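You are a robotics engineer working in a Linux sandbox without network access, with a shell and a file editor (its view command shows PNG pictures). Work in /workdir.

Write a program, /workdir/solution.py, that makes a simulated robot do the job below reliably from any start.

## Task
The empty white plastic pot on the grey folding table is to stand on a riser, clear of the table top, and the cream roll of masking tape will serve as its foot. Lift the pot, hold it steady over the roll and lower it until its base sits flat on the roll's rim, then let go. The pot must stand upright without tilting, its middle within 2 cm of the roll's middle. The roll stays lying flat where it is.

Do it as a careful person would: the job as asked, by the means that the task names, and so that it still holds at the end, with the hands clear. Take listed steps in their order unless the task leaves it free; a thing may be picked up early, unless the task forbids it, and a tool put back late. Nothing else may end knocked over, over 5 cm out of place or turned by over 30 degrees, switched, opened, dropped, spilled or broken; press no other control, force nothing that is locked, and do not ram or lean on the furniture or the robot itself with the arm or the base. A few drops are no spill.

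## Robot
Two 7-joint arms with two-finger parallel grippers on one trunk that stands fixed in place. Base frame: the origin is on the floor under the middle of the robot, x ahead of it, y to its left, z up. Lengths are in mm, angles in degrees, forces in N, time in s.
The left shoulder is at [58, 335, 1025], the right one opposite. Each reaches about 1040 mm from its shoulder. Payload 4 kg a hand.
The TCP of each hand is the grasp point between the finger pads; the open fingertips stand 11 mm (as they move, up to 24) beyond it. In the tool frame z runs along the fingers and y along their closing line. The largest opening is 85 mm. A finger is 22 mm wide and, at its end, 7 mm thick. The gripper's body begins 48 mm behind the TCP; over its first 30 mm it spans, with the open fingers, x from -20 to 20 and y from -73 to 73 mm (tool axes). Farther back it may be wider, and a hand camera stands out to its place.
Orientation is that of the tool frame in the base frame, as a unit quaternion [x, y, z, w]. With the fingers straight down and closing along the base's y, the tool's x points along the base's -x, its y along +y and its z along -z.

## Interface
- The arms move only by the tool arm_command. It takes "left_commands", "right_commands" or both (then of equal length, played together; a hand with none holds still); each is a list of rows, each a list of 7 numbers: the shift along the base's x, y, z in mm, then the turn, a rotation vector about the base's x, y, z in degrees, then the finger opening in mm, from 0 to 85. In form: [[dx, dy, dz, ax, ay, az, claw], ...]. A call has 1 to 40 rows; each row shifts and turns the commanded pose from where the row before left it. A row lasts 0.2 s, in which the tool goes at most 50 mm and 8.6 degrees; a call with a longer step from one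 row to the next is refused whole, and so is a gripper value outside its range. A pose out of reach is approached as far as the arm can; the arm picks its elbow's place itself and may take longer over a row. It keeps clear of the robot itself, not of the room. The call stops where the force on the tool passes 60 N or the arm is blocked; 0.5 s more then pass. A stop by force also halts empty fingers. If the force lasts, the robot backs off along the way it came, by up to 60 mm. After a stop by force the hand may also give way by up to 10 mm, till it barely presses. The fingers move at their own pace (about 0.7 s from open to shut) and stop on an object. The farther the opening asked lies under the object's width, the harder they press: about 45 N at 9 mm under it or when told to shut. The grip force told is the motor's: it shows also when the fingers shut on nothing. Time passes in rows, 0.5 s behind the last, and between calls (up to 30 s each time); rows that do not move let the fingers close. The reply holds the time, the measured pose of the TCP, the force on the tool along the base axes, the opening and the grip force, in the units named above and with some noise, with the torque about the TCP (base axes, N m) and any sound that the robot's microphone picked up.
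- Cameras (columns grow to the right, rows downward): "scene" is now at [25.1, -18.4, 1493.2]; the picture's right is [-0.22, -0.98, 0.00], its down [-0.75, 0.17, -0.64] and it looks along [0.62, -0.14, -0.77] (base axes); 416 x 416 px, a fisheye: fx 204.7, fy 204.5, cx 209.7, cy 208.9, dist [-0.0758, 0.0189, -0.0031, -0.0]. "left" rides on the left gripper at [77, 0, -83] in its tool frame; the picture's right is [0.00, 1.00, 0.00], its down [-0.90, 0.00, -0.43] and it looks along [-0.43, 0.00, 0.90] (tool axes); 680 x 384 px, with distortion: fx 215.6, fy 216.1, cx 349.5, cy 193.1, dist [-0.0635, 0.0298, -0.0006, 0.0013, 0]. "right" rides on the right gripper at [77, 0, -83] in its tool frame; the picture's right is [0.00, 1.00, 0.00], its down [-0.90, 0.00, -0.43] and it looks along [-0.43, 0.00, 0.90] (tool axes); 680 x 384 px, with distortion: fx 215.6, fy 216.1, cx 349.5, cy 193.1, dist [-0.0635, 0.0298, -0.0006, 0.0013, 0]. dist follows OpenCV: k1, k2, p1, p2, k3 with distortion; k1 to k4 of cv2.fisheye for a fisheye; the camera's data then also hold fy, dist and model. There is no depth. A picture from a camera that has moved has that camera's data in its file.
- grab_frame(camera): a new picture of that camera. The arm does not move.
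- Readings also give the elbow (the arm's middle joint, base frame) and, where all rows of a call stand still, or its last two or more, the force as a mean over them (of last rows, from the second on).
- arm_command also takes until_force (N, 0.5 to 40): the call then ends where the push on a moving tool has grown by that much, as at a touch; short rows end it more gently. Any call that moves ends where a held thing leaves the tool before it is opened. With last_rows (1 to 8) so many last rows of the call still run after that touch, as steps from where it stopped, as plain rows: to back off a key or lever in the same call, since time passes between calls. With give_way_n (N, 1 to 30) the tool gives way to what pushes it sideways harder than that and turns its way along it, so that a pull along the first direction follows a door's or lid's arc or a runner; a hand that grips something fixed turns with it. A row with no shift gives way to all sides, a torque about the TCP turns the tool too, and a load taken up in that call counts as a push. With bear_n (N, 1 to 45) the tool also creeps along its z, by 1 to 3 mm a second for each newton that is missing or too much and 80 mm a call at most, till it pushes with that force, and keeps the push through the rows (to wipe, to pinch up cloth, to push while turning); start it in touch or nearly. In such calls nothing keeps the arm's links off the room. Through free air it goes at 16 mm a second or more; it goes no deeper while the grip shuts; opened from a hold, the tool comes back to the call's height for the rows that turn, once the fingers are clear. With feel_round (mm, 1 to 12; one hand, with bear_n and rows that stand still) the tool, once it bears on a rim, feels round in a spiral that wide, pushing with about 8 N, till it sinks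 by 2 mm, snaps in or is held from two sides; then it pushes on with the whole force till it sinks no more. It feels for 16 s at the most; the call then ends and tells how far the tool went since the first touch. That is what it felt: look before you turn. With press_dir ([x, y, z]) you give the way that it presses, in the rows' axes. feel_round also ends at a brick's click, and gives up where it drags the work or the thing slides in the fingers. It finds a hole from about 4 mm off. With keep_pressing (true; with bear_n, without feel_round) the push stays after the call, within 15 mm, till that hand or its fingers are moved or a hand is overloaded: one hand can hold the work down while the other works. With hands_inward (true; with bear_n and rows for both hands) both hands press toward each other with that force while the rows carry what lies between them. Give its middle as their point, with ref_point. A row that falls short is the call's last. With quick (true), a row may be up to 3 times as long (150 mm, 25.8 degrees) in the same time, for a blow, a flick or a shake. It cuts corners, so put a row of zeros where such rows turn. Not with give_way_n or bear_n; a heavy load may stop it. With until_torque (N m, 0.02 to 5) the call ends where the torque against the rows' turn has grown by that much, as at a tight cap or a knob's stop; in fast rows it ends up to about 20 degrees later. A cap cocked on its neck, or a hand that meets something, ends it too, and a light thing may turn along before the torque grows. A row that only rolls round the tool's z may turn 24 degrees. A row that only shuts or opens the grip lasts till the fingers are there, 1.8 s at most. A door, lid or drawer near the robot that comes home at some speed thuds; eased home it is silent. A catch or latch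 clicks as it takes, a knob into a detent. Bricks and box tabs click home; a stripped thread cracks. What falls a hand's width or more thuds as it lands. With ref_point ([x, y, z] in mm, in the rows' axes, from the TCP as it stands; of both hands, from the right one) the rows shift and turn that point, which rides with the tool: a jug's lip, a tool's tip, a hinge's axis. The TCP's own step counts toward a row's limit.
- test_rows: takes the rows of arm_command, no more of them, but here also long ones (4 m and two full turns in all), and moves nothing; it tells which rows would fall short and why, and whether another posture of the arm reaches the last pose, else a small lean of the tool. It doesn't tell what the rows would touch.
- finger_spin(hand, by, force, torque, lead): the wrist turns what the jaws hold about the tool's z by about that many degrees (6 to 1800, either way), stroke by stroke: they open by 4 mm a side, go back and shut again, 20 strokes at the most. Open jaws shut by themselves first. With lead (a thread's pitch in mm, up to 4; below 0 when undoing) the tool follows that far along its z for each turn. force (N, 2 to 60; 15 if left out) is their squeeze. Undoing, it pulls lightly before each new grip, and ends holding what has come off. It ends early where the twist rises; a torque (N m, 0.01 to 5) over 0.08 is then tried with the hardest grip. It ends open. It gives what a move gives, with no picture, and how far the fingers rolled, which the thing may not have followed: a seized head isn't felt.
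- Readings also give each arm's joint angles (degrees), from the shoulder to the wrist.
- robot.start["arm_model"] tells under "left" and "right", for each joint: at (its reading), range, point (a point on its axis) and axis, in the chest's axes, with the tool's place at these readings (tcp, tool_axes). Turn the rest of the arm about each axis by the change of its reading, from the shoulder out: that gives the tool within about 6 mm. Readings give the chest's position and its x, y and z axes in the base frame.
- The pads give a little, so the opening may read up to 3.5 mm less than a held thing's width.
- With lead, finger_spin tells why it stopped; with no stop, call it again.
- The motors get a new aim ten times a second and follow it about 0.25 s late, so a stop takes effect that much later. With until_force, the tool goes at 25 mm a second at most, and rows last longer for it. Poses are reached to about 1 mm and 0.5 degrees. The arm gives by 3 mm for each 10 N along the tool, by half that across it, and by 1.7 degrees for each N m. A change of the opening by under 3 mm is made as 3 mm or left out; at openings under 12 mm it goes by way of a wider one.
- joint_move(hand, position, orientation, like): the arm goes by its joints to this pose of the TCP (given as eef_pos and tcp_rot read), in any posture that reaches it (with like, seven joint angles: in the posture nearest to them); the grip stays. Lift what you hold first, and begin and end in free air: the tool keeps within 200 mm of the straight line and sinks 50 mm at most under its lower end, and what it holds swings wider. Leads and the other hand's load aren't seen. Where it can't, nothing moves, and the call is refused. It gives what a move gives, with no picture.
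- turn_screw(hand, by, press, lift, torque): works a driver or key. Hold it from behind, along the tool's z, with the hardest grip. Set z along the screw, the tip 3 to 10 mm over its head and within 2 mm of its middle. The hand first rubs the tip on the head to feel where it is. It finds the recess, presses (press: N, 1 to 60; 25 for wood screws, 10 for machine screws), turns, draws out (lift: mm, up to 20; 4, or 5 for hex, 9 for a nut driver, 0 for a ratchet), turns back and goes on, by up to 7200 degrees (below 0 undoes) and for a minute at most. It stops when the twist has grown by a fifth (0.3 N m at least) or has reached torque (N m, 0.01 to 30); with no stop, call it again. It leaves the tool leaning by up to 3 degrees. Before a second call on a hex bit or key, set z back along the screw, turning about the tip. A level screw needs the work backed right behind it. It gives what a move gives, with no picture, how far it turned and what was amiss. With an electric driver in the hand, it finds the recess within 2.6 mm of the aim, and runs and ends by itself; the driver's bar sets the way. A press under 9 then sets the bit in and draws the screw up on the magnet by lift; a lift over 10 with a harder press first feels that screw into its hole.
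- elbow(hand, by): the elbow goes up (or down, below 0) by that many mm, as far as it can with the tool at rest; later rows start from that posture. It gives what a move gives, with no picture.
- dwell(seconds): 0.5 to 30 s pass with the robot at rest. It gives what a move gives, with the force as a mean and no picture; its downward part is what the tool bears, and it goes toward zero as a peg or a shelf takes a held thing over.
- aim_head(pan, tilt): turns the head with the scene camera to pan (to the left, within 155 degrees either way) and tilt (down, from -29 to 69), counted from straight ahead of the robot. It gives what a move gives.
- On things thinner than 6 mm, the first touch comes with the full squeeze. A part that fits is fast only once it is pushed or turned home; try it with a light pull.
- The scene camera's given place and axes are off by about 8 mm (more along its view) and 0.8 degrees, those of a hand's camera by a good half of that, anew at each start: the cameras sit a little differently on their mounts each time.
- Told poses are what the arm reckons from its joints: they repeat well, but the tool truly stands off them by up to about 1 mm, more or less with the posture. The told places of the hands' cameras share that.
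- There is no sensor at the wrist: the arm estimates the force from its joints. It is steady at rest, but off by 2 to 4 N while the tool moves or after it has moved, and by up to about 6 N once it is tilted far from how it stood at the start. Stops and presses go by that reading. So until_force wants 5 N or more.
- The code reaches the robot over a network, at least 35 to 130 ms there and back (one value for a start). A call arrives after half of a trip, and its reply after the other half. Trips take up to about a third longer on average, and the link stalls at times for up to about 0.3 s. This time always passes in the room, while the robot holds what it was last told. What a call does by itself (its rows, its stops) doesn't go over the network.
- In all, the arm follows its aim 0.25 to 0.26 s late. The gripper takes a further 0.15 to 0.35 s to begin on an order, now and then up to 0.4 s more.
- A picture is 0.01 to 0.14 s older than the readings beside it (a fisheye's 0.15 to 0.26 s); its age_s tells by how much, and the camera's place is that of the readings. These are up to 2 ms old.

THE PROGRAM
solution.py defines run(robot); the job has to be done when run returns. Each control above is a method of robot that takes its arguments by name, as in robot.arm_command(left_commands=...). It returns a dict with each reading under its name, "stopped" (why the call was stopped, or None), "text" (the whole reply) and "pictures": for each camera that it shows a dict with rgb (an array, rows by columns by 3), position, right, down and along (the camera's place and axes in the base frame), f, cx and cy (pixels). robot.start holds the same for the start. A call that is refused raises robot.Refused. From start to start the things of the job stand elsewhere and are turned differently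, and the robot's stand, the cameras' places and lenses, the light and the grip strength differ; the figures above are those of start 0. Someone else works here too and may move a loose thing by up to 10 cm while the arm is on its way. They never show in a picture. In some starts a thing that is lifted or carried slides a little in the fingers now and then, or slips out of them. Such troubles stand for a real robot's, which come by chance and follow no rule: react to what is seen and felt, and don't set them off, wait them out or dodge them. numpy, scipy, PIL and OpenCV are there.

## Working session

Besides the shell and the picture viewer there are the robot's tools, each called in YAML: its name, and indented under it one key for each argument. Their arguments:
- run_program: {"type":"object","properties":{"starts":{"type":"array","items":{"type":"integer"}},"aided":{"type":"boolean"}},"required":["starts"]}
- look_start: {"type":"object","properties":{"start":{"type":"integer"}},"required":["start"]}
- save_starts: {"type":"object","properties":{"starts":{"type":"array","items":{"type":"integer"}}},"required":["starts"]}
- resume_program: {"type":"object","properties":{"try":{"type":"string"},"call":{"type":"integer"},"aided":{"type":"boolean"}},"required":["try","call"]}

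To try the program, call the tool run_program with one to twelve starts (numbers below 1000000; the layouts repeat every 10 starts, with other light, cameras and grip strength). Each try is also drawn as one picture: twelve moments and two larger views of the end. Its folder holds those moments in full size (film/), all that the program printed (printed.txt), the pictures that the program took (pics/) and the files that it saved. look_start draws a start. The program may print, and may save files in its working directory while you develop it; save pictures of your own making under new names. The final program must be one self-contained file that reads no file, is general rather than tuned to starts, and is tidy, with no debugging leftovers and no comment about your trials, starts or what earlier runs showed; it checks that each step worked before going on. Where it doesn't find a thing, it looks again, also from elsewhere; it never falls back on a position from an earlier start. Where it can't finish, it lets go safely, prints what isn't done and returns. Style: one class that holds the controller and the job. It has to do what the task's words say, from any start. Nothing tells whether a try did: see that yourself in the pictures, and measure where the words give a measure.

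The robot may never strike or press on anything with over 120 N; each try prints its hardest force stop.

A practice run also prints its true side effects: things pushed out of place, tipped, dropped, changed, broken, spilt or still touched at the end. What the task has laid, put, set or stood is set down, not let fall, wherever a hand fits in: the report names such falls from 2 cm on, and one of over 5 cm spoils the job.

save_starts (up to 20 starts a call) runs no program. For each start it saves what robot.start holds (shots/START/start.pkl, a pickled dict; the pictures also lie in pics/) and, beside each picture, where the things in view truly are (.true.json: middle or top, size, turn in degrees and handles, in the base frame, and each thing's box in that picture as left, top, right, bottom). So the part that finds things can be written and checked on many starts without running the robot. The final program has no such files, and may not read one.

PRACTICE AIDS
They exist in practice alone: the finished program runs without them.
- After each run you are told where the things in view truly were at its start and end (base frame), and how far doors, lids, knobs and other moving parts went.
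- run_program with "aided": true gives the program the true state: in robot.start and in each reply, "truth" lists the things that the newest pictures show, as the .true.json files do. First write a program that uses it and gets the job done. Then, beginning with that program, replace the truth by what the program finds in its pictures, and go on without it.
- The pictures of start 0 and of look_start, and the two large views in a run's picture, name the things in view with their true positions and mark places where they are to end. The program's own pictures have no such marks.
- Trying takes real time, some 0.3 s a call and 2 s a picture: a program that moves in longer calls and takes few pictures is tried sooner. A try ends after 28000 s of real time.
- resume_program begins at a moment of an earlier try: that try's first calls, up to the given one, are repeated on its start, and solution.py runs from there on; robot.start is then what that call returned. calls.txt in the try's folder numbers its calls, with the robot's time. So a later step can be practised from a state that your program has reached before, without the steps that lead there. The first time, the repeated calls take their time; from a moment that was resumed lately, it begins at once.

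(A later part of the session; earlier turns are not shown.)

View /workdir/view/a.png

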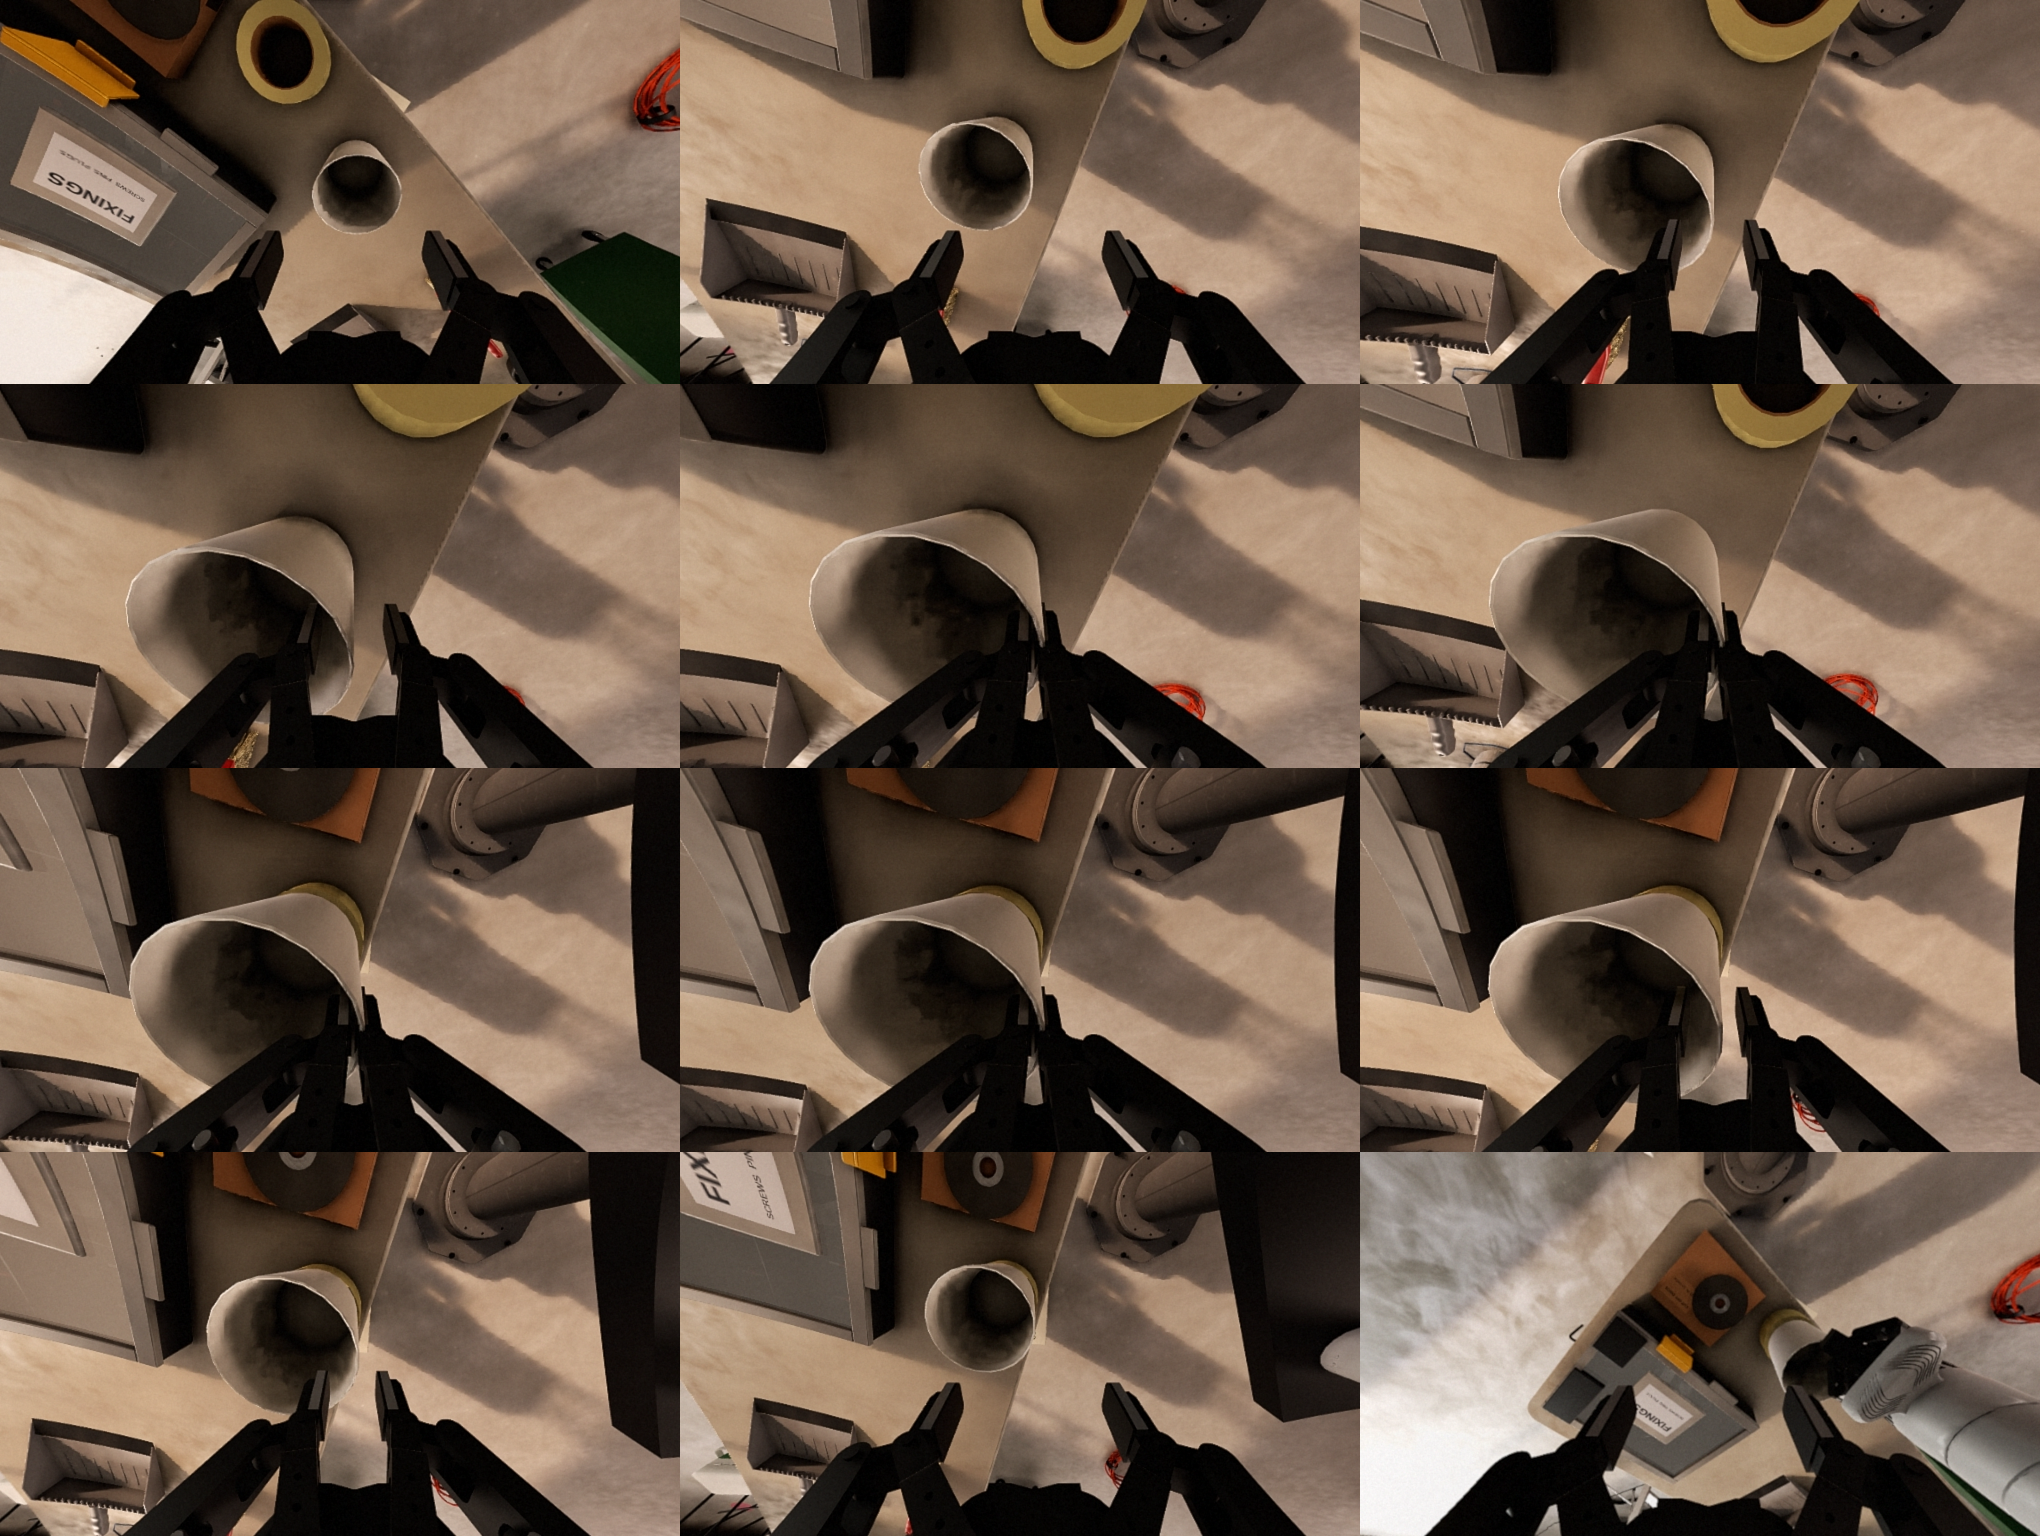

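```bash
cd /workdir; cat > solution.py <<'E'
import numpy as np, pickle, json
from scipy.spatial.transform import Rotation as Rot
POT,ROLL='mixing pot','masking tape roll'
class Job:
    def __init__(s, robot):
        s.robot=robot; s.state=dict(robot.start); s.width={'left':85,'right':85}; s.truth={}; s.log=[]; s.last=None
        s.note(robot.start,'start')
    def note(s,r,tag):
        s.state.update(r)
        for o in r.get('truth') or []: s.truth[o['name']]=o
        now=[(s.truth[n]['centre'],s.truth[n]['tilt'],s.truth[n]['yaw']) for n in (POT,ROLL)]
        if now!=s.last: print('   TRUTH',tag,s.state['t'],now)
        s.last=now
        for c,p in (r.get('pictures') or {}).items():
            s.log.append(dict(tag=tag,cam=c,pic=p,truth={n:s.truth[n] for n in (POT,ROLL)},state={k:v for k,v in s.state.items() if k not in('pictures','truth','text')}))
        return r
    def pose(s,h):
        return np.array(s.state[h+'_eef_pos']),Rot.from_quat(s.state[h+'_tcp_rot'])
    def rows(s,h,p,R,w,step=40,turn=8):
        p0,R0=s.pose(h); d=np.array(p)-p0; rv=np.degrees((R*R0.inv()).as_rotvec())
        n=int(max(1,np.ceil(np.linalg.norm(d)/step),np.ceil(np.linalg.norm(rv)/turn)))
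        return [[*map(float,d/n),*map(float,rv/n),float(w)]]*n
    def move(s,tag,h,p,R,w=None,step=40,**k):
        if w is not None: s.width[h]=w
        r=s.robot.arm_command(**{h+'_commands':s.rows(h,p,R,s.width[h],step)},**k)
        print('MOVE',tag,h,np.round(p,1),'->',r[h+'_eef_pos'],r['stopped'],r[h+'_ft_force'],r[h+'_width'],r[h+'_grip_force'],[l for l in r['text'].split('\n') if not l.startswith(('left_','right_','t:','chest','head','left joints','right joints','stopped'))])
        return s.note(r,tag)
    def look(s,tag,*cs):
        for c in cs: s.note(s.robot.grab_frame(camera=c),tag)
    def at(s,n): return np.array(s.truth[n]['centre'])

def down(yaw): return Rot.from_euler('z',yaw,degrees=True)*Rot.from_quat([0,1,0,0])

def job(j):
    robot=j.robot; h='left'
    pot,roll=j.at(POT),j.at(ROLL)
    mid=(pot+roll)/2
    j.note(robot.aim_head(pan=float(np.degrees(np.arctan2(mid[1],mid[0]))),tilt=50),'head')
    eye=roll+[-150,-260,260]
    d=roll+[40,40,30]-eye; yaw=np.degrees(np.arctan2(d[1],d[0]))
    Ro=Rot.from_euler('z',20,degrees=True)*Rot.from_euler('x',25,degrees=True)*down(0)
    j.move('observer','right',eye-Ro.apply([77,0,-83]),Ro)
    j.look('survey','scene','right')
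    for attempt in range(3):
        for it in range(3):
            pot,roll=j.at(POT),j.at(ROLL)
            u=np.array([58,335])-pot[:2]; u/=np.linalg.norm(u); u=np.r_[u,0]
            R=Rot.from_rotvec(np.cross([0,0,1],u)*np.radians(5))*down(np.degrees(np.arctan2(u[1],u[0]))-90)
            z=R.apply([0,0,1]); rim=pot+[0,0,55]+u*57
            j.move('hover',h,rim-z*90,R,50); j.look('hover',h)
            if np.linalg.norm(j.at(POT)-pot)>4: continue
            j.move('near',h,rim-z*40,R,40); j.look('near',h)
            if np.linalg.norm(j.at(POT)-pot)<4: break
        j.move('astride',h,rim+z*20,R,40,step=5,until_force=8); j.look('astride',h)
        j.move('grip',h,rim+z*20,R,0); j.look('grip',h)
        p,_=j.pose(h)
        j.move('lift',h,p+[0,0,75],R,0,step=15); j.look('lift',h,'right','scene')
        if j.at(POT)[2]<830: continue
        for it in range(2):
            d=j.at(ROLL)-j.at(POT); d[2]=0
            j.move('over',h,j.pose(h)[0]+d,R,0,step=20); j.look('over',h,'right','scene')
            if np.linalg.norm((j.at(ROLL)-j.at(POT))[:2])<4 or j.at(POT)[2]<830: break
        if j.at(POT)[2]<830: continue
        j.move('down',h,j.pose(h)[0]-[0,0,45],R,0,step=3,until_force=5); j.look('down',h)
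        p,_=j.pose(h)
        j.move('open',h,p,R,30)
        j.move('up',h,p-z*100,R,30,step=15); j.look('end',h,'right','scene')
        break

def run(robot):
    j=Job(robot)
    try: job(j)
    finally: pickle.dump(j.log,open('log.pkl','wb'))
E
```

```text
(no output)
```

run_program:
  starts: [21,22,23,24,25,26,27,28,29,30,31,32]
  aided: true

```text
start 21: the program ran to its end; ended at 22 s after 27 calls; force stops 0; side effects: none; picture: runs/003_start21/film.png
truly, at the start (base frame, mm): mixing pot middle [693.0, 0.0, 790.0], turned 135.0 degrees; masking tape roll middle [583.0, -166.0, 759.0], turned 26.0 degrees; organizer latch middle [545.0, -333.0, 794.0], turned to -0.0 degrees (shut 0.0, open 70.0); abrasive disc middle [449.0, -244.0, 766.0], turned 135.0 degrees; wire nut middle [583.0, -428.0, 751.0], turned -177.0 degrees; abrasive disc carton middle [431.0, -269.0, 750.0], turned -135.0 degrees; organizer lid middle [716.0, -403.0, 799.0], turned to -0.0 degrees (shut 0.0, open 110.0); corner bracket middle [640.0, -371.0, 759.0], turned 149.0 degrees; corner bracket middle [682.0, -329.0, 759.0], turned 164.0 degrees; screw organizer middle [716.0, -404.0, 766.0], turned -135.0 degrees; wire nut middle [696.0, -541.0, 751.0], turned 140.0 degrees; wire nut middle [654.0, -583.0, 751.0], turned -179.0 degrees; corner bracket middle [753.0, -484.0, 759.0], turned 142.0 degrees; driver bit middle [781.0, -229.0, 742.0], turned 135.0 degrees; corner bracket middle [795.0, -442.0, 759.0], turned -166.0 degrees
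truly, at the end (base frame, mm): mixing pot middle [583.0, -166.0, 838.0], turned 130.0 degrees; masking tape roll middle [583.0, -166.0, 759.0], turned 26.0 degrees; organizer latch middle [545.0, -333.0, 794.0], turned to -0.0 degrees (shut 0.0, open 70.0); abrasive disc middle [449.0, -244.0, 766.0], turned 135.0 degrees; wire nut middle [583.0, -428.0, 751.0], turned -177.0 degrees; abrasive disc carton middle [431.0, -269.0, 750.0], turned -135.0 degrees; corner bracket middle [640.0, -371.0, 759.0], turned 149.0 degrees; organizer lid middle [716.0, -403.0, 799.0], turned to -0.0 degrees (shut 0.0, open 110.0); corner bracket middle [682.0, -329.0, 759.0], turned 164.0 degrees; screw organizer middle [716.0, -404.0, 766.0], turned -135.0 degrees; wire nut middle [696.0, -541.0, 751.0], turned 140.0 degrees; driver bit middle [739.0, -272.0, 742.0], turned 135.0 degrees; driver bit middle [781.0, -229.0, 742.0], turned 135.0 degrees; corner bracket middle [795.0, -442.0, 759.0], turned -166.0 degrees; driver bit middle [852.0, -385.0, 742.0], turned 135.0 degrees; driver bit middle [894.0, -343.0, 742.0], turned 135.0 degrees
truly, parts that move: organizer latch turns from 0 (shut) to 70 (open) degrees: -0 at the start, -0 to -0 on the way, -0 at the end; organizer lid turns from 0 (shut) to 110 (open) degrees: -0 at the start, -0 to -0 on the way, -0 at the end
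   TRUTH start 0.0 [([693.0, 0.0, 790.0], 0, 135.0), ([583.0, -166.0, 759.0], 0, 26.0)]
MOVE observer right [ 493.4 -366.7  943.8] -> [493.4, -365.9, 943.8] None [-0.6, -2.4, -2.3] 85.1 0.1 []
MOVE hover left [635.6  30.3 934.7] -> [635.5, 30.2, 934.0] None [1.1, -1.5, -1.0] 50.5 0.1 []
MOVE near left [639.5  28.2 884.8] -> [638.6, 28.8, 884.7] None [0.2, 0.1, 0.6] 40.3 0.0 []
MOVE astride left [644.1  25.8 825.1] -> [644.9, 24.8, 824.4] None [-0.6, -0.5, 0.9] 40.3 0.1 []
MOVE grip left [644.1  25.8 825.1] -> [644.9, 25.9, 826.1] None [1.0, -0.8, 1.7] 2.6 37.1 []
   TRUTH grip 10.8 [([689.0, -2.0, 791.0], 1, 130.0), ([583.0, -166.0, 759.0], 0, 26.0)]
MOVE lift left [644.9  25.9 901.1] -> [644.5, 25.5, 900.4] None [-0.2, -0.2, 0.0] 2.6 37.5 []
   TRUTH lift 12.5 [([688.0, -3.0, 865.0], 1, 130.0), ([583.0, -166.0, 759.0], 0, 26.0)]
MOVE over left [ 539.5 -137.5  900.4] -> [539.4, -137.3, 900.6] None [0.2, -0.1, 1.3] 2.6 37.2 []
   TRUTH over 15.4 [([583.0, -166.0, 866.0], 1, 129.0), ([583.0, -166.0, 759.0], 0, 26.0)]
MOVE down left [ 539.4 -137.3  855.6] -> [539.4, -137.2, 873.5] stopped in row 11 (left hand): the force on the tool changed by as much as was asked; the commanded pose now lies on the row's line, as far along as the tool got [-0.8, -0.9, 1.5] 2.6 37.5 []
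   TRUTH down 18.6 [([583.0, -166.0, 839.0], 1, 129.0), ([583.0, -166.0, 759.0], 0, 26.0)]
MOVE open left [ 539.4 -137.2  873.5] -> [539.4, -137.4, 873.6] None [-0.2, -1.8, -0.5] 30.0 0.0 []
   TRUTH open 19.9 [([583.0, -166.0, 838.0], 0, 130.0), ([583.0, -166.0, 759.0], 0, 26.0)]
MOVE up left [ 531.7 -133.1  973.1] -> [532.2, -133.2, 973.8] None [-0.4, -1.0, -0.7] 30.0 0.2 []

start 22: the program ran to its end; ended at 23 s after 27 calls; force stops 0; side effects: none; picture: runs/003_start22/film.png
truly, at the start (base frame, mm): mixing pot middle [658.0, 106.0, 790.0], turned 135.0 degrees; masking tape roll middle [549.0, -25.0, 759.0], turned 114.0 degrees; organizer latch middle [510.0, -227.0, 794.0], turned to -0.0 degrees (shut 0.0, open 70.0); abrasive disc middle [414.0, -138.0, 766.0], turned 135.0 degrees; abrasive disc carton middle [396.0, -163.0, 750.0], turned -135.0 degrees; corner bracket middle [605.0, -265.0, 759.0], turned 149.0 degrees; wire nut middle [548.0, -322.0, 751.0], turned -177.0 degrees; corner bracket middle [647.0, -223.0, 759.0], turned 164.0 degrees; organizer lid middle [681.0, -297.0, 799.0], turned to -0.0 degrees (shut 0.0, open 110.0)
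truly, at the end (base frame, mm): mixing pot middle [549.0, -25.0, 838.0], turned 136.0 degrees; masking tape roll middle [549.0, -25.0, 759.0], turned 114.0 degrees; organizer latch middle [510.0, -227.0, 794.0], turned to -0.0 degrees (shut 0.0, open 70.0); abrasive disc middle [414.0, -138.0, 766.0], turned 135.0 degrees; abrasive disc carton middle [396.0, -163.0, 750.0], turned -135.0 degrees; wire nut middle [548.0, -322.0, 751.0], turned -177.0 degrees; corner bracket middle [605.0, -265.0, 759.0], turned 149.0 degrees; organizer lid middle [681.0, -297.0, 799.0], turned to -0.0 degrees (shut 0.0, open 110.0); corner bracket middle [647.0, -223.0, 759.0], turned 164.0 degrees; screw organizer middle [680.0, -298.0, 766.0], turned -135.0 degrees; driver bit middle [703.0, -166.0, 742.0], turned 135.0 degrees; wire nut middle [661.0, -435.0, 751.0], turned 140.0 degrees; corner bracket middle [718.0, -378.0, 759.0], turned 142.0 degrees; driver bit middle [746.0, -123.0, 742.0], turned 135.0 degrees; driver bit middle [816.0, -279.0, 742.0], turned 135.0 degrees; driver bit middle [859.0, -237.0, 742.0], turned 135.0 degrees
truly, parts that move: organizer latch turns from 0 (shut) to 70 (open) degrees: -0 at the start, -0 to -0 on the way, -0 at the end; organizer lid turns from 0 (shut) to 110 (open) degrees: -0 at the start, -0 to -0 on the way, -0 at the end
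   TRUTH start 0.0 [([658.0, 106.0, 790.0], 0, 135.0), ([549.0, -25.0, 759.0], 0, 114.0)]
MOVE observer right [ 459.4 -225.7  943.8] -> [459.1, -225.9, 943.8] None [1.0, -0.3, -0.2] 85.2 0.0 []
MOVE hover left [597.4 129.1 934.7] -> [597.7, 129.5, 934.6] None [-0.2, 1.0, 0.8] 50.4 0.0 []
MOVE near left [601.5 127.6 884.8] -> [600.7, 127.6, 885.6] None [0.5, -0.1, 0.3] 40.3 0.0 []
MOVE astride left [606.4 125.7 825.1] -> [605.9, 126.3, 823.7] None [0.1, 0.9, 2.4] 40.3 0.0 []
MOVE grip left [606.4 125.7 825.1] -> [606.5, 125.5, 825.7] None [0.3, 0.9, 1.5] 2.9 26.2 []
   TRUTH grip 12.0 [([655.0, 108.0, 791.0], 1, 137.0), ([549.0, -25.0, 759.0], 0, 114.0)]
MOVE lift left [606.5 125.5 900.7] -> [606.7, 125.2, 901.6] None [0.2, -0.8, -0.5] 2.9 26.1 []
   TRUTH lift 13.6 [([655.0, 108.0, 867.0], 1, 136.0), ([549.0, -25.0, 759.0], 0, 114.0)]
   TRUTH lift 13.6 [([655.0, 108.0, 866.0], 1, 136.0), ([549.0, -25.0, 759.0], 0, 114.0)]
MOVE over left [500.7  -7.8 901.6] -> [499.8, -8.0, 900.7] None [2.0, 1.3, 0.0] 2.9 26.9 []
   TRUTH over 16.3 [([549.0, -25.0, 866.0], 1, 137.0), ([549.0, -25.0, 759.0], 0, 114.0)]
   TRUTH over 16.3 [([548.0, -25.0, 866.0], 1, 137.0), ([549.0, -25.0, 759.0], 0, 114.0)]
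   TRUTH over 16.3 [([549.0, -25.0, 866.0], 1, 137.0), ([549.0, -25.0, 759.0], 0, 114.0)]
MOVE down left [499.8  -8.  855.7] -> [500.5, -7.6, 876.1] stopped in row 10 (left hand): the force on the tool changed by as much as was asked; the commanded pose now lies on the row's line, as far along as the tool got [0.0, 0.5, 3.3] 2.9 26.2 []
   TRUTH down 19.1 [([549.0, -25.0, 839.0], 1, 137.0), ([549.0, -25.0, 759.0], 0, 114.0)]
MOVE open left [500.5  -7.6 876.1] -> [500.6, -7.8, 876.3] None [0.3, 0.0, 3.0] 30.0 0.0 []
   TRUTH open 20.5 [([549.0, -25.0, 838.0], 0, 136.0), ([549.0, -25.0, 759.0], 0, 114.0)]
MOVE up left [492.4  -4.5 975.7] -> [492.4, -4.4, 976.2] None [0.9, 0.2, -1.0] 30.0 0.0 []

start 23: the program ran to its end; ended at 26 s after 33 calls; force stops 0; side effects: none; picture: runs/003_start23/film.png
truly, at the start (base frame, mm): mixing pot middle [693.0, 71.0, 790.0], turned 135.0 degrees; masking tape roll middle [585.0, -47.0, 759.0], turned -41.0 degrees; abrasive disc middle [449.0, -173.0, 766.0], turned 135.0 degrees; organizer latch middle [545.0, -262.0, 794.0], turned to -0.0 degrees (shut 0.0, open 70.0); abrasive disc carton middle [431.0, -198.0, 750.0], turned -135.0 degrees; wire nut middle [583.0, -357.0, 751.0], turned -177.0 degrees; corner bracket middle [640.0, -301.0, 759.0], turned 149.0 degrees
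truly, at the end (base frame, mm): mixing pot middle [584.0, -47.0, 838.0], turned 132.0 degrees; masking tape roll middle [585.0, -47.0, 759.0], turned -41.0 degrees; organizer latch middle [545.0, -262.0, 794.0], turned to -0.0 degrees (shut 0.0, open 70.0); abrasive disc middle [449.0, -173.0, 766.0], turned 135.0 degrees; abrasive disc carton middle [431.0, -198.0, 750.0], turned -135.0 degrees; wire nut middle [583.0, -357.0, 751.0], turned -177.0 degrees; corner bracket middle [640.0, -301.0, 759.0], turned 149.0 degrees; corner bracket middle [682.0, -258.0, 759.0], turned 164.0 degrees; organizer lid middle [716.0, -332.0, 799.0], turned to -0.0 degrees (shut 0.0, open 110.0); screw organizer middle [716.0, -334.0, 766.0], turned -135.0 degrees; driver bit middle [739.0, -201.0, 742.0], turned 135.0 degrees; wire nut middle [696.0, -470.0, 751.0], turned 140.0 degrees; driver bit middle [781.0, -159.0, 742.0], turned 135.0 degrees; corner bracket middle [753.0, -414.0, 759.0], turned 142.0 degrees; driver bit middle [852.0, -314.0, 742.0], turned 135.0 degrees; driver bit middle [894.0, -272.0, 742.0], turned 135.0 degrees
truly, parts that move: organizer latch turns from 0 (shut) to 70 (open) degrees: -0 at the start, -0 to -0 on the way, -0 at the end; organizer lid turns from 0 (shut) to 110 (open) degrees: -0 at the start, -0 to -0 on the way, -0 at the end
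   TRUTH start 0.0 [([693.0, 71.0, 790.0], 0, 135.0), ([585.0, -47.0, 759.0], 0, -41.0)]
MOVE observer right [ 495.4 -247.7  943.8] -> [495.7, -248.4, 943.4] None [-0.2, 1.1, -0.6] 85.0 0.1 []
MOVE hover left [633.1  95.9 934.7] -> [633.1, 95.8, 935.2] None [-0.2, -0.1, 0.7] 50.4 0.1 []
MOVE near left [637.1  94.2 884.8] -> [637.1, 93.5, 884.6] None [0.2, -0.1, 1.2] 40.2 0.2 []
   TRUTH near 6.6 [([662.0, 67.0, 790.0], 0, 135.0), ([585.0, -47.0, 759.0], 0, -41.0)]
   TRUTH near 6.6 [([645.0, 65.0, 790.0], 0, 135.0), ([585.0, -47.0, 759.0], 0, -41.0)]
MOVE hover left [586.1  92.1 934.7] -> [586.0, 93.3, 933.8] None [0.3, 0.6, 1.7] 50.4 0.2 []
   TRUTH hover 8.2 [([625.0, 63.0, 790.0], 0, 135.0), ([585.0, -47.0, 759.0], 0, -41.0)]
MOVE hover left [566.5  91.  934.7] -> [566.1, 90.3, 935.2] None [-0.2, 0.9, 1.0] 50.4 0.0 []
MOVE near left [570.5  89.2 884.8] -> [570.9, 89.2, 884.9] None [0.4, 0.6, 2.2] 40.2 0.0 []
MOVE astride left [575.2  86.9 825.1] -> [574.7, 86.8, 824.9] None [0.6, -1.1, 2.7] 40.2 0.1 []
MOVE grip left [575.2  86.9 825.1] -> [574.7, 86.8, 824.8] None [-0.7, -0.5, 2.4] 2.8 37.1 []
   TRUTH grip 15.2 [([620.0, 62.0, 791.0], 1, 132.0), ([585.0, -47.0, 759.0], 0, -41.0)]
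MOVE lift left [574.7  86.8 899.8] -> [575.0, 86.9, 900.5] None [0.1, -0.4, 0.2] 2.8 37.4 []
   TRUTH lift 16.8 [([621.0, 62.0, 867.0], 2, 132.0), ([585.0, -47.0, 759.0], 0, -41.0)]
MOVE over left [539.  -22.1 900.5] -> [539.2, -21.5, 900.0] None [0.1, -0.9, 0.3] 2.8 37.0 []
   TRUTH over 18.8 [([585.0, -46.0, 866.0], 1, 132.0), ([585.0, -47.0, 759.0], 0, -41.0)]
   TRUTH over 18.8 [([584.0, -47.0, 867.0], 1, 132.0), ([585.0, -47.0, 759.0], 0, -41.0)]
   TRUTH over 18.8 [([584.0, -46.0, 867.0], 1, 132.0), ([585.0, -47.0, 759.0], 0, -41.0)]
MOVE down left [539.2 -21.5 855. ] -> [538.5, -22.5, 872.4] stopped in row 11 (left hand): the force on the tool changed by as much as was asked; the commanded pose now lies on the row's line, as far along as the tool got [-0.1, 0.1, 1.2] 2.8 37.5 []
   TRUTH down 21.8 [([584.0, -47.0, 839.0], 1, 132.0), ([585.0, -47.0, 759.0], 0, -41.0)]
MOVE open left [538.5 -22.5 872.4] -> [538.5, -22.5, 872.5] None [0.2, 0.1, 0.6] 30.1 0.0 []
   TRUTH open 23.2 [([584.0, -47.0, 838.0], 0, 132.0), ([585.0, -47.0, 759.0], 0, -41.0)]
MOVE up left [530.6 -18.7 972. ] -> [531.0, -18.7, 972.4] None [-1.7, 0.0, 1.2] 30.1 0.1 []

start 24: the program ran to its end; ended at 22 s after 27 calls; force stops 0; side effects: none; picture: runs/003_start24/film.png
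truly, at the start (base frame, mm): mixing pot middle [658.0, 35.0, 790.0], turned 135.0 degrees; masking tape roll middle [538.0, -84.0, 759.0], turned 144.0 degrees; organizer latch middle [510.0, -297.0, 794.0], turned to -0.0 degrees (shut 0.0, open 70.0); abrasive disc middle [414.0, -209.0, 766.0], turned 135.0 degrees; abrasive disc carton middle [396.0, -233.0, 750.0], turned -135.0 degrees; wire nut middle [548.0, -392.0, 751.0], turned -177.0 degrees; corner bracket middle [605.0, -336.0, 759.0], turned 149.0 degrees; organizer lid middle [681.0, -368.0, 799.0], turned to -0.0 degrees (shut 0.0, open 110.0); corner bracket middle [647.0, -293.0, 759.0], turned 164.0 degrees; screw organizer middle [680.0, -369.0, 766.0], turned -135.0 degrees; driver bit middle [703.0, -237.0, 742.0], turned 135.0 degrees; driver bit middle [746.0, -194.0, 742.0], turned 135.0 degrees; wire nut middle [661.0, -506.0, 751.0], turned 140.0 degrees; wire nut middle [619.0, -548.0, 751.0], turned -179.0 degrees; corner bracket middle [760.0, -407.0, 759.0], turned -166.0 degrees
truly, at the end (base frame, mm): mixing pot middle [538.0, -84.0, 838.0], turned 131.0 degrees; masking tape roll middle [538.0, -84.0, 759.0], turned 144.0 degrees; organizer latch middle [510.0, -297.0, 794.0], turned to -0.0 degrees (shut 0.0, open 70.0); abrasive disc middle [414.0, -209.0, 766.0], turned 135.0 degrees; abrasive disc carton middle [396.0, -233.0, 750.0], turned -135.0 degrees; wire nut middle [548.0, -392.0, 751.0], turned -177.0 degrees; corner bracket middle [605.0, -336.0, 759.0], turned 149.0 degrees; corner bracket middle [647.0, -293.0, 759.0], turned 164.0 degrees; organizer lid middle [681.0, -368.0, 799.0], turned to -0.0 degrees (shut 0.0, open 110.0); screw organizer middle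 [680.0, -369.0, 766.0], turned -135.0 degrees; driver bit middle [703.0, -237.0, 742.0], turned 135.0 degrees; wire nut middle [661.0, -506.0, 751.0], turned 140.0 degrees; driver bit middle [746.0, -194.0, 742.0], turned 135.0 degrees; driver bit middle [816.0, -350.0, 742.0], turned 135.0 degrees
truly, parts that move: organizer latch turns from 0 (shut) to 70 (open) degrees: -0 at the start, -0 to -0 on the way, -0 at the end; organizer lid turns from 0 (shut) to 110 (open) degrees: -0 at the start, -0 to -0 on the way, -0 at the end
   TRUTH start 0.0 [([658.0, 35.0, 790.0], 0, 135.0), ([538.0, -84.0, 759.0], 0, 144.0)]
MOVE observer right [ 448.4 -284.7  943.8] -> [447.8, -284.0, 943.9] None [-0.9, 0.4, -0.6] 85.2 0.0 []
MOVE hover left [600.   64.  934.7] -> [599.4, 64.1, 933.4] None [1.2, 0.9, -0.8] 50.4 0.1 []
MOVE near left [603.9  62.1 884.8] -> [603.9, 62.7, 885.9] None [2.0, 1.7, -0.3] 40.4 0.1 []
MOVE astride left [608.6  59.7 825.1] -> [609.6, 59.3, 824.6] None [4.3, 2.7, 0.3] 40.4 0.1 []
MOVE grip left [608.6  59.7 825.1] -> [608.8, 60.1, 825.0] None [4.8, 2.5, -1.4] 2.9 27.7 []
   TRUTH grip 11.3 [([653.0, 34.0, 791.0], 1, 131.0), ([538.0, -84.0, 759.0], 0, 144.0)]
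MOVE lift left [608.8  60.1 900. ] -> [608.7, 60.4, 900.2] None [1.9, 2.2, -0.2] 2.9 27.8 []
   TRUTH lift 13.0 [([653.0, 34.0, 866.0], 1, 131.0), ([538.0, -84.0, 759.0], 0, 144.0)]
MOVE over left [493.7 -57.6 900.2] -> [492.9, -57.6, 900.8] None [1.3, 1.2, -0.8] 2.9 27.3 []
   TRUTH over 15.7 [([537.0, -84.0, 867.0], 1, 131.0), ([538.0, -84.0, 759.0], 0, 144.0)]
   TRUTH over 15.7 [([538.0, -84.0, 867.0], 2, 131.0), ([538.0, -84.0, 759.0], 0, 144.0)]
MOVE down left [492.9 -57.6 855.8] -> [492.9, -57.3, 872.6] stopped in row 11 (left hand): the force on the tool changed by as much as was asked; the commanded pose now lies on the row's line, as far along as the tool got [-0.3, 0.6, 2.4] 2.9 27.8 []
   TRUTH down 18.8 [([538.0, -84.0, 839.0], 1, 131.0), ([538.0, -84.0, 759.0], 0, 144.0)]
MOVE open left [492.9 -57.3 872.6] -> [492.9, -57.4, 873.0] None [0.4, 1.0, 2.3] 30.0 0.0 []
   TRUTH open 20.1 [([538.0, -84.0, 838.0], 0, 131.0), ([538.0, -84.0, 759.0], 0, 144.0)]
MOVE up left [485.1 -53.4 972.2] -> [485.4, -54.3, 972.3] None [1.3, 1.6, -0.3] 30.0 0.1 []

start 25: the program ran to its end; ended at 22 s after 27 calls; force stops 0; side effects: none; picture: runs/003_start25/film.png
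truly, at the start (base frame, mm): mixing pot middle [693.0, 71.0, 790.0], turned 135.0 degrees; masking tape roll middle [546.0, 6.0, 759.0], turned 81.0 degrees; abrasive disc middle [449.0, -173.0, 766.0], turned 135.0 degrees; organizer latch middle [545.0, -262.0, 794.0], turned to -0.0 degrees (shut 0.0, open 70.0); abrasive disc carton middle [431.0, -198.0, 750.0], turned -135.0 degrees; wire nut middle [583.0, -357.0, 751.0], turned -177.0 degrees; corner bracket middle [640.0, -301.0, 759.0], turned 149.0 degrees; corner bracket middle [682.0, -258.0, 759.0], turned 164.0 degrees; organizer lid middle [716.0, -332.0, 799.0], turned to -0.0 degrees (shut 0.0, open 110.0)
truly, at the end (base frame, mm): mixing pot middle [546.0, 6.0, 838.0], turned 134.0 degrees; masking tape roll middle [546.0, 6.0, 759.0], turned 81.0 degrees; abrasive disc middle [449.0, -173.0, 766.0], turned 135.0 degrees; organizer latch middle [545.0, -262.0, 794.0], turned to -0.0 degrees (shut 0.0, open 70.0); abrasive disc carton middle [431.0, -198.0, 750.0], turned -135.0 degrees; wire nut middle [583.0, -357.0, 751.0], turned -177.0 degrees; corner bracket middle [640.0, -301.0, 759.0], turned 149.0 degrees; corner bracket middle [682.0, -258.0, 759.0], turned 164.0 degrees; organizer lid middle [716.0, -332.0, 799.0], turned to -0.0 degrees (shut 0.0, open 110.0); driver bit middle [739.0, -201.0, 742.0], turned 135.0 degrees; screw organizer middle [716.0, -334.0, 766.0], turned -135.0 degrees; driver bit middle [781.0, -159.0, 742.0], turned 135.0 degrees
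truly, parts that move: organizer latch turns from 0 (shut) to 70 (open) degrees: -0 at the start, -0 to -0 on the way, -0 at the end; organizer lid turns from 0 (shut) to 110 (open) degrees: -0 at the start, -0 to -0 on the way, -0 at the end
   TRUTH start 0.0 [([693.0, 71.0, 790.0], 0, 135.0), ([546.0, 6.0, 759.0], 0, 81.0)]
MOVE observer right [ 456.4 -194.7  943.8] -> [456.6, -194.6, 943.7] None [-2.2, -0.3, -0.3] 85.3 0.0 []
MOVE hover left [633.1  95.9 934.7] -> [632.7, 96.1, 936.3] None [0.6, -1.0, 0.5] 50.4 0.1 []
MOVE near left [637.1  94.2 884.8] -> [637.1, 93.3, 883.4] None [-0.7, -1.3, 1.5] 40.3 0.0 []
MOVE astride left [642.   92.2 825.1] -> [642.3, 93.2, 824.1] None [0.2, -1.3, 2.1] 40.3 0.1 []
MOVE grip left [642.   92.2 825.1] -> [641.6, 91.8, 825.8] None [0.1, -0.5, 0.8] 2.7 17.9 []
   TRUTH grip 12.0 [([690.0, 72.0, 791.0], 1, 135.0), ([546.0, 6.0, 759.0], 0, 81.0)]
MOVE lift left [641.6  91.8 900.8] -> [641.8, 91.8, 900.6] None [1.2, -0.6, 0.8] 2.7 17.4 []
   TRUTH lift 13.6 [([690.0, 72.0, 864.0], 1, 135.0), ([546.0, 6.0, 759.0], 0, 81.0)]
MOVE over left [497.8  25.8 900.6] -> [497.6, 25.3, 900.6] None [0.9, -0.3, -0.5] 2.7 17.6 []
   TRUTH over 16.1 [([546.0, 6.0, 864.0], 1, 135.0), ([546.0, 6.0, 759.0], 0, 81.0)]
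MOVE down left [497.6  25.3 855.6] -> [497.6, 26.6, 875.8] stopped in row 10 (left hand): the force on the tool changed by as much as was asked; the commanded pose now lies on the row's line, as far along as the tool got [0.1, 0.3, 1.8] 2.7 17.0 []
   TRUTH down 18.8 [([546.0, 7.0, 839.0], 1, 135.0), ([546.0, 6.0, 759.0], 0, 81.0)]
MOVE open left [497.6  26.6 875.8] -> [497.6, 26.6, 875.8] None [0.3, 0.2, 1.7] 30.0 0.2 []
   TRUTH open 20.1 [([546.0, 6.0, 838.0], 0, 134.0), ([546.0, 6.0, 759.0], 0, 81.0)]
MOVE up left [489.6  29.9 975.4] -> [490.1, 29.4, 975.6] None [0.9, -0.5, -0.4] 30.0 0.1 []

start 26: the program ran to its end; ended at 25 s after 33 calls; force stops 0; side effects: none; picture: runs/003_start26/film.png
truly, at the start (base frame, mm): mixing pot middle [728.0, 35.0, 790.0], turned 135.0 degrees; masking tape roll middle [599.0, -103.0, 759.0], turned -81.0 degrees; abrasive disc middle [484.0, -209.0, 766.0], turned 135.0 degrees; organizer latch middle [580.0, -297.0, 794.0], turned to -0.0 degrees (shut 0.0, open 70.0); abrasive disc carton middle [467.0, -233.0, 750.0], turned -135.0 degrees; wire nut middle [619.0, -392.0, 751.0], turned -177.0 degrees; corner bracket middle [675.0, -336.0, 759.0], turned 149.0 degrees; corner bracket middle [718.0, -293.0, 759.0], turned 164.0 degrees; organizer lid middle [751.0, -368.0, 799.0], turned to -0.0 degrees (shut 0.0, open 110.0); screw organizer middle [751.0, -369.0, 766.0], turned -135.0 degrees
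truly, at the end (base frame, mm): mixing pot middle [600.0, -103.0, 838.0], turned 130.0 degrees; masking tape roll middle [599.0, -103.0, 759.0], turned -81.0 degrees; organizer latch middle [580.0, -297.0, 794.0], turned to -0.0 degrees (shut 0.0, open 70.0); abrasive disc middle [484.0, -209.0, 766.0], turned 135.0 degrees; abrasive disc carton middle [467.0, -233.0, 750.0], turned -135.0 degrees; wire nut middle [619.0, -392.0, 751.0], turned -177.0 degrees; corner bracket middle [675.0, -336.0, 759.0], turned 149.0 degrees; organizer lid middle [751.0, -368.0, 799.0], turned to -0.0 degrees (shut 0.0, open 110.0); corner bracket middle [718.0, -293.0, 759.0], turned 164.0 degrees; screw organizer middle [751.0, -369.0, 766.0], turned -135.0 degrees; driver bit middle [774.0, -237.0, 742.0], turned 135.0 degrees; wire nut middle [732.0, -506.0, 751.0], turned 140.0 degrees; driver bit middle [816.0, -194.0, 742.0], turned 135.0 degrees; corner bracket middle [831.0, -407.0, 759.0], turned -166.0 degrees; driver bit middle [887.0, -350.0, 742.0], turned 135.0 degrees
truly, parts that move: organizer latch turns from 0 (shut) to 70 (open) degrees: -0 at the start, -0 to -0 on the way, -0 at the end; organizer lid turns from 0 (shut) to 110 (open) degrees: -0 at the start, -0 to -0 on the way, -0 at the end
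   TRUTH start 0.0 [([728.0, 35.0, 790.0], 0, 135.0), ([599.0, -103.0, 759.0], 0, -81.0)]
MOVE observer right [ 509.4 -303.7  943.8] -> [509.0, -303.6, 944.4] None [0.3, -2.8, 1.1] 85.0 0.1 []
MOVE hover left [668.8  61.5 934.7] -> [668.9, 60.8, 934.4] None [-1.4, 0.2, -1.5] 50.3 0.0 []
MOVE near left [672.8  59.7 884.8] -> [673.6, 59.7, 885.0] None [1.0, -0.8, 1.2] 40.6 0.0 []
   TRUTH near 6.2 [([666.0, 37.0, 790.0], 0, 135.0), ([599.0, -103.0, 759.0], 0, -81.0)]
   TRUTH near 6.2 [([658.0, 37.0, 790.0], 0, 135.0), ([599.0, -103.0, 759.0], 0, -81.0)]
MOVE hover left [599.9  65.8 934.7] -> [599.0, 66.9, 934.5] None [1.3, -0.3, -1.6] 50.3 0.0 []
   TRUTH hover 7.5 [([641.0, 38.0, 790.0], 0, 135.0), ([599.0, -103.0, 759.0], 0, -81.0)]
MOVE hover left [583.2  67.4 934.7] -> [582.9, 67.0, 934.4] None [0.4, -0.7, -3.0] 50.3 0.1 []
MOVE near left [587.1  65.5 884.8] -> [588.0, 64.9, 885.5] None [1.1, 1.0, -2.3] 40.6 0.1 []
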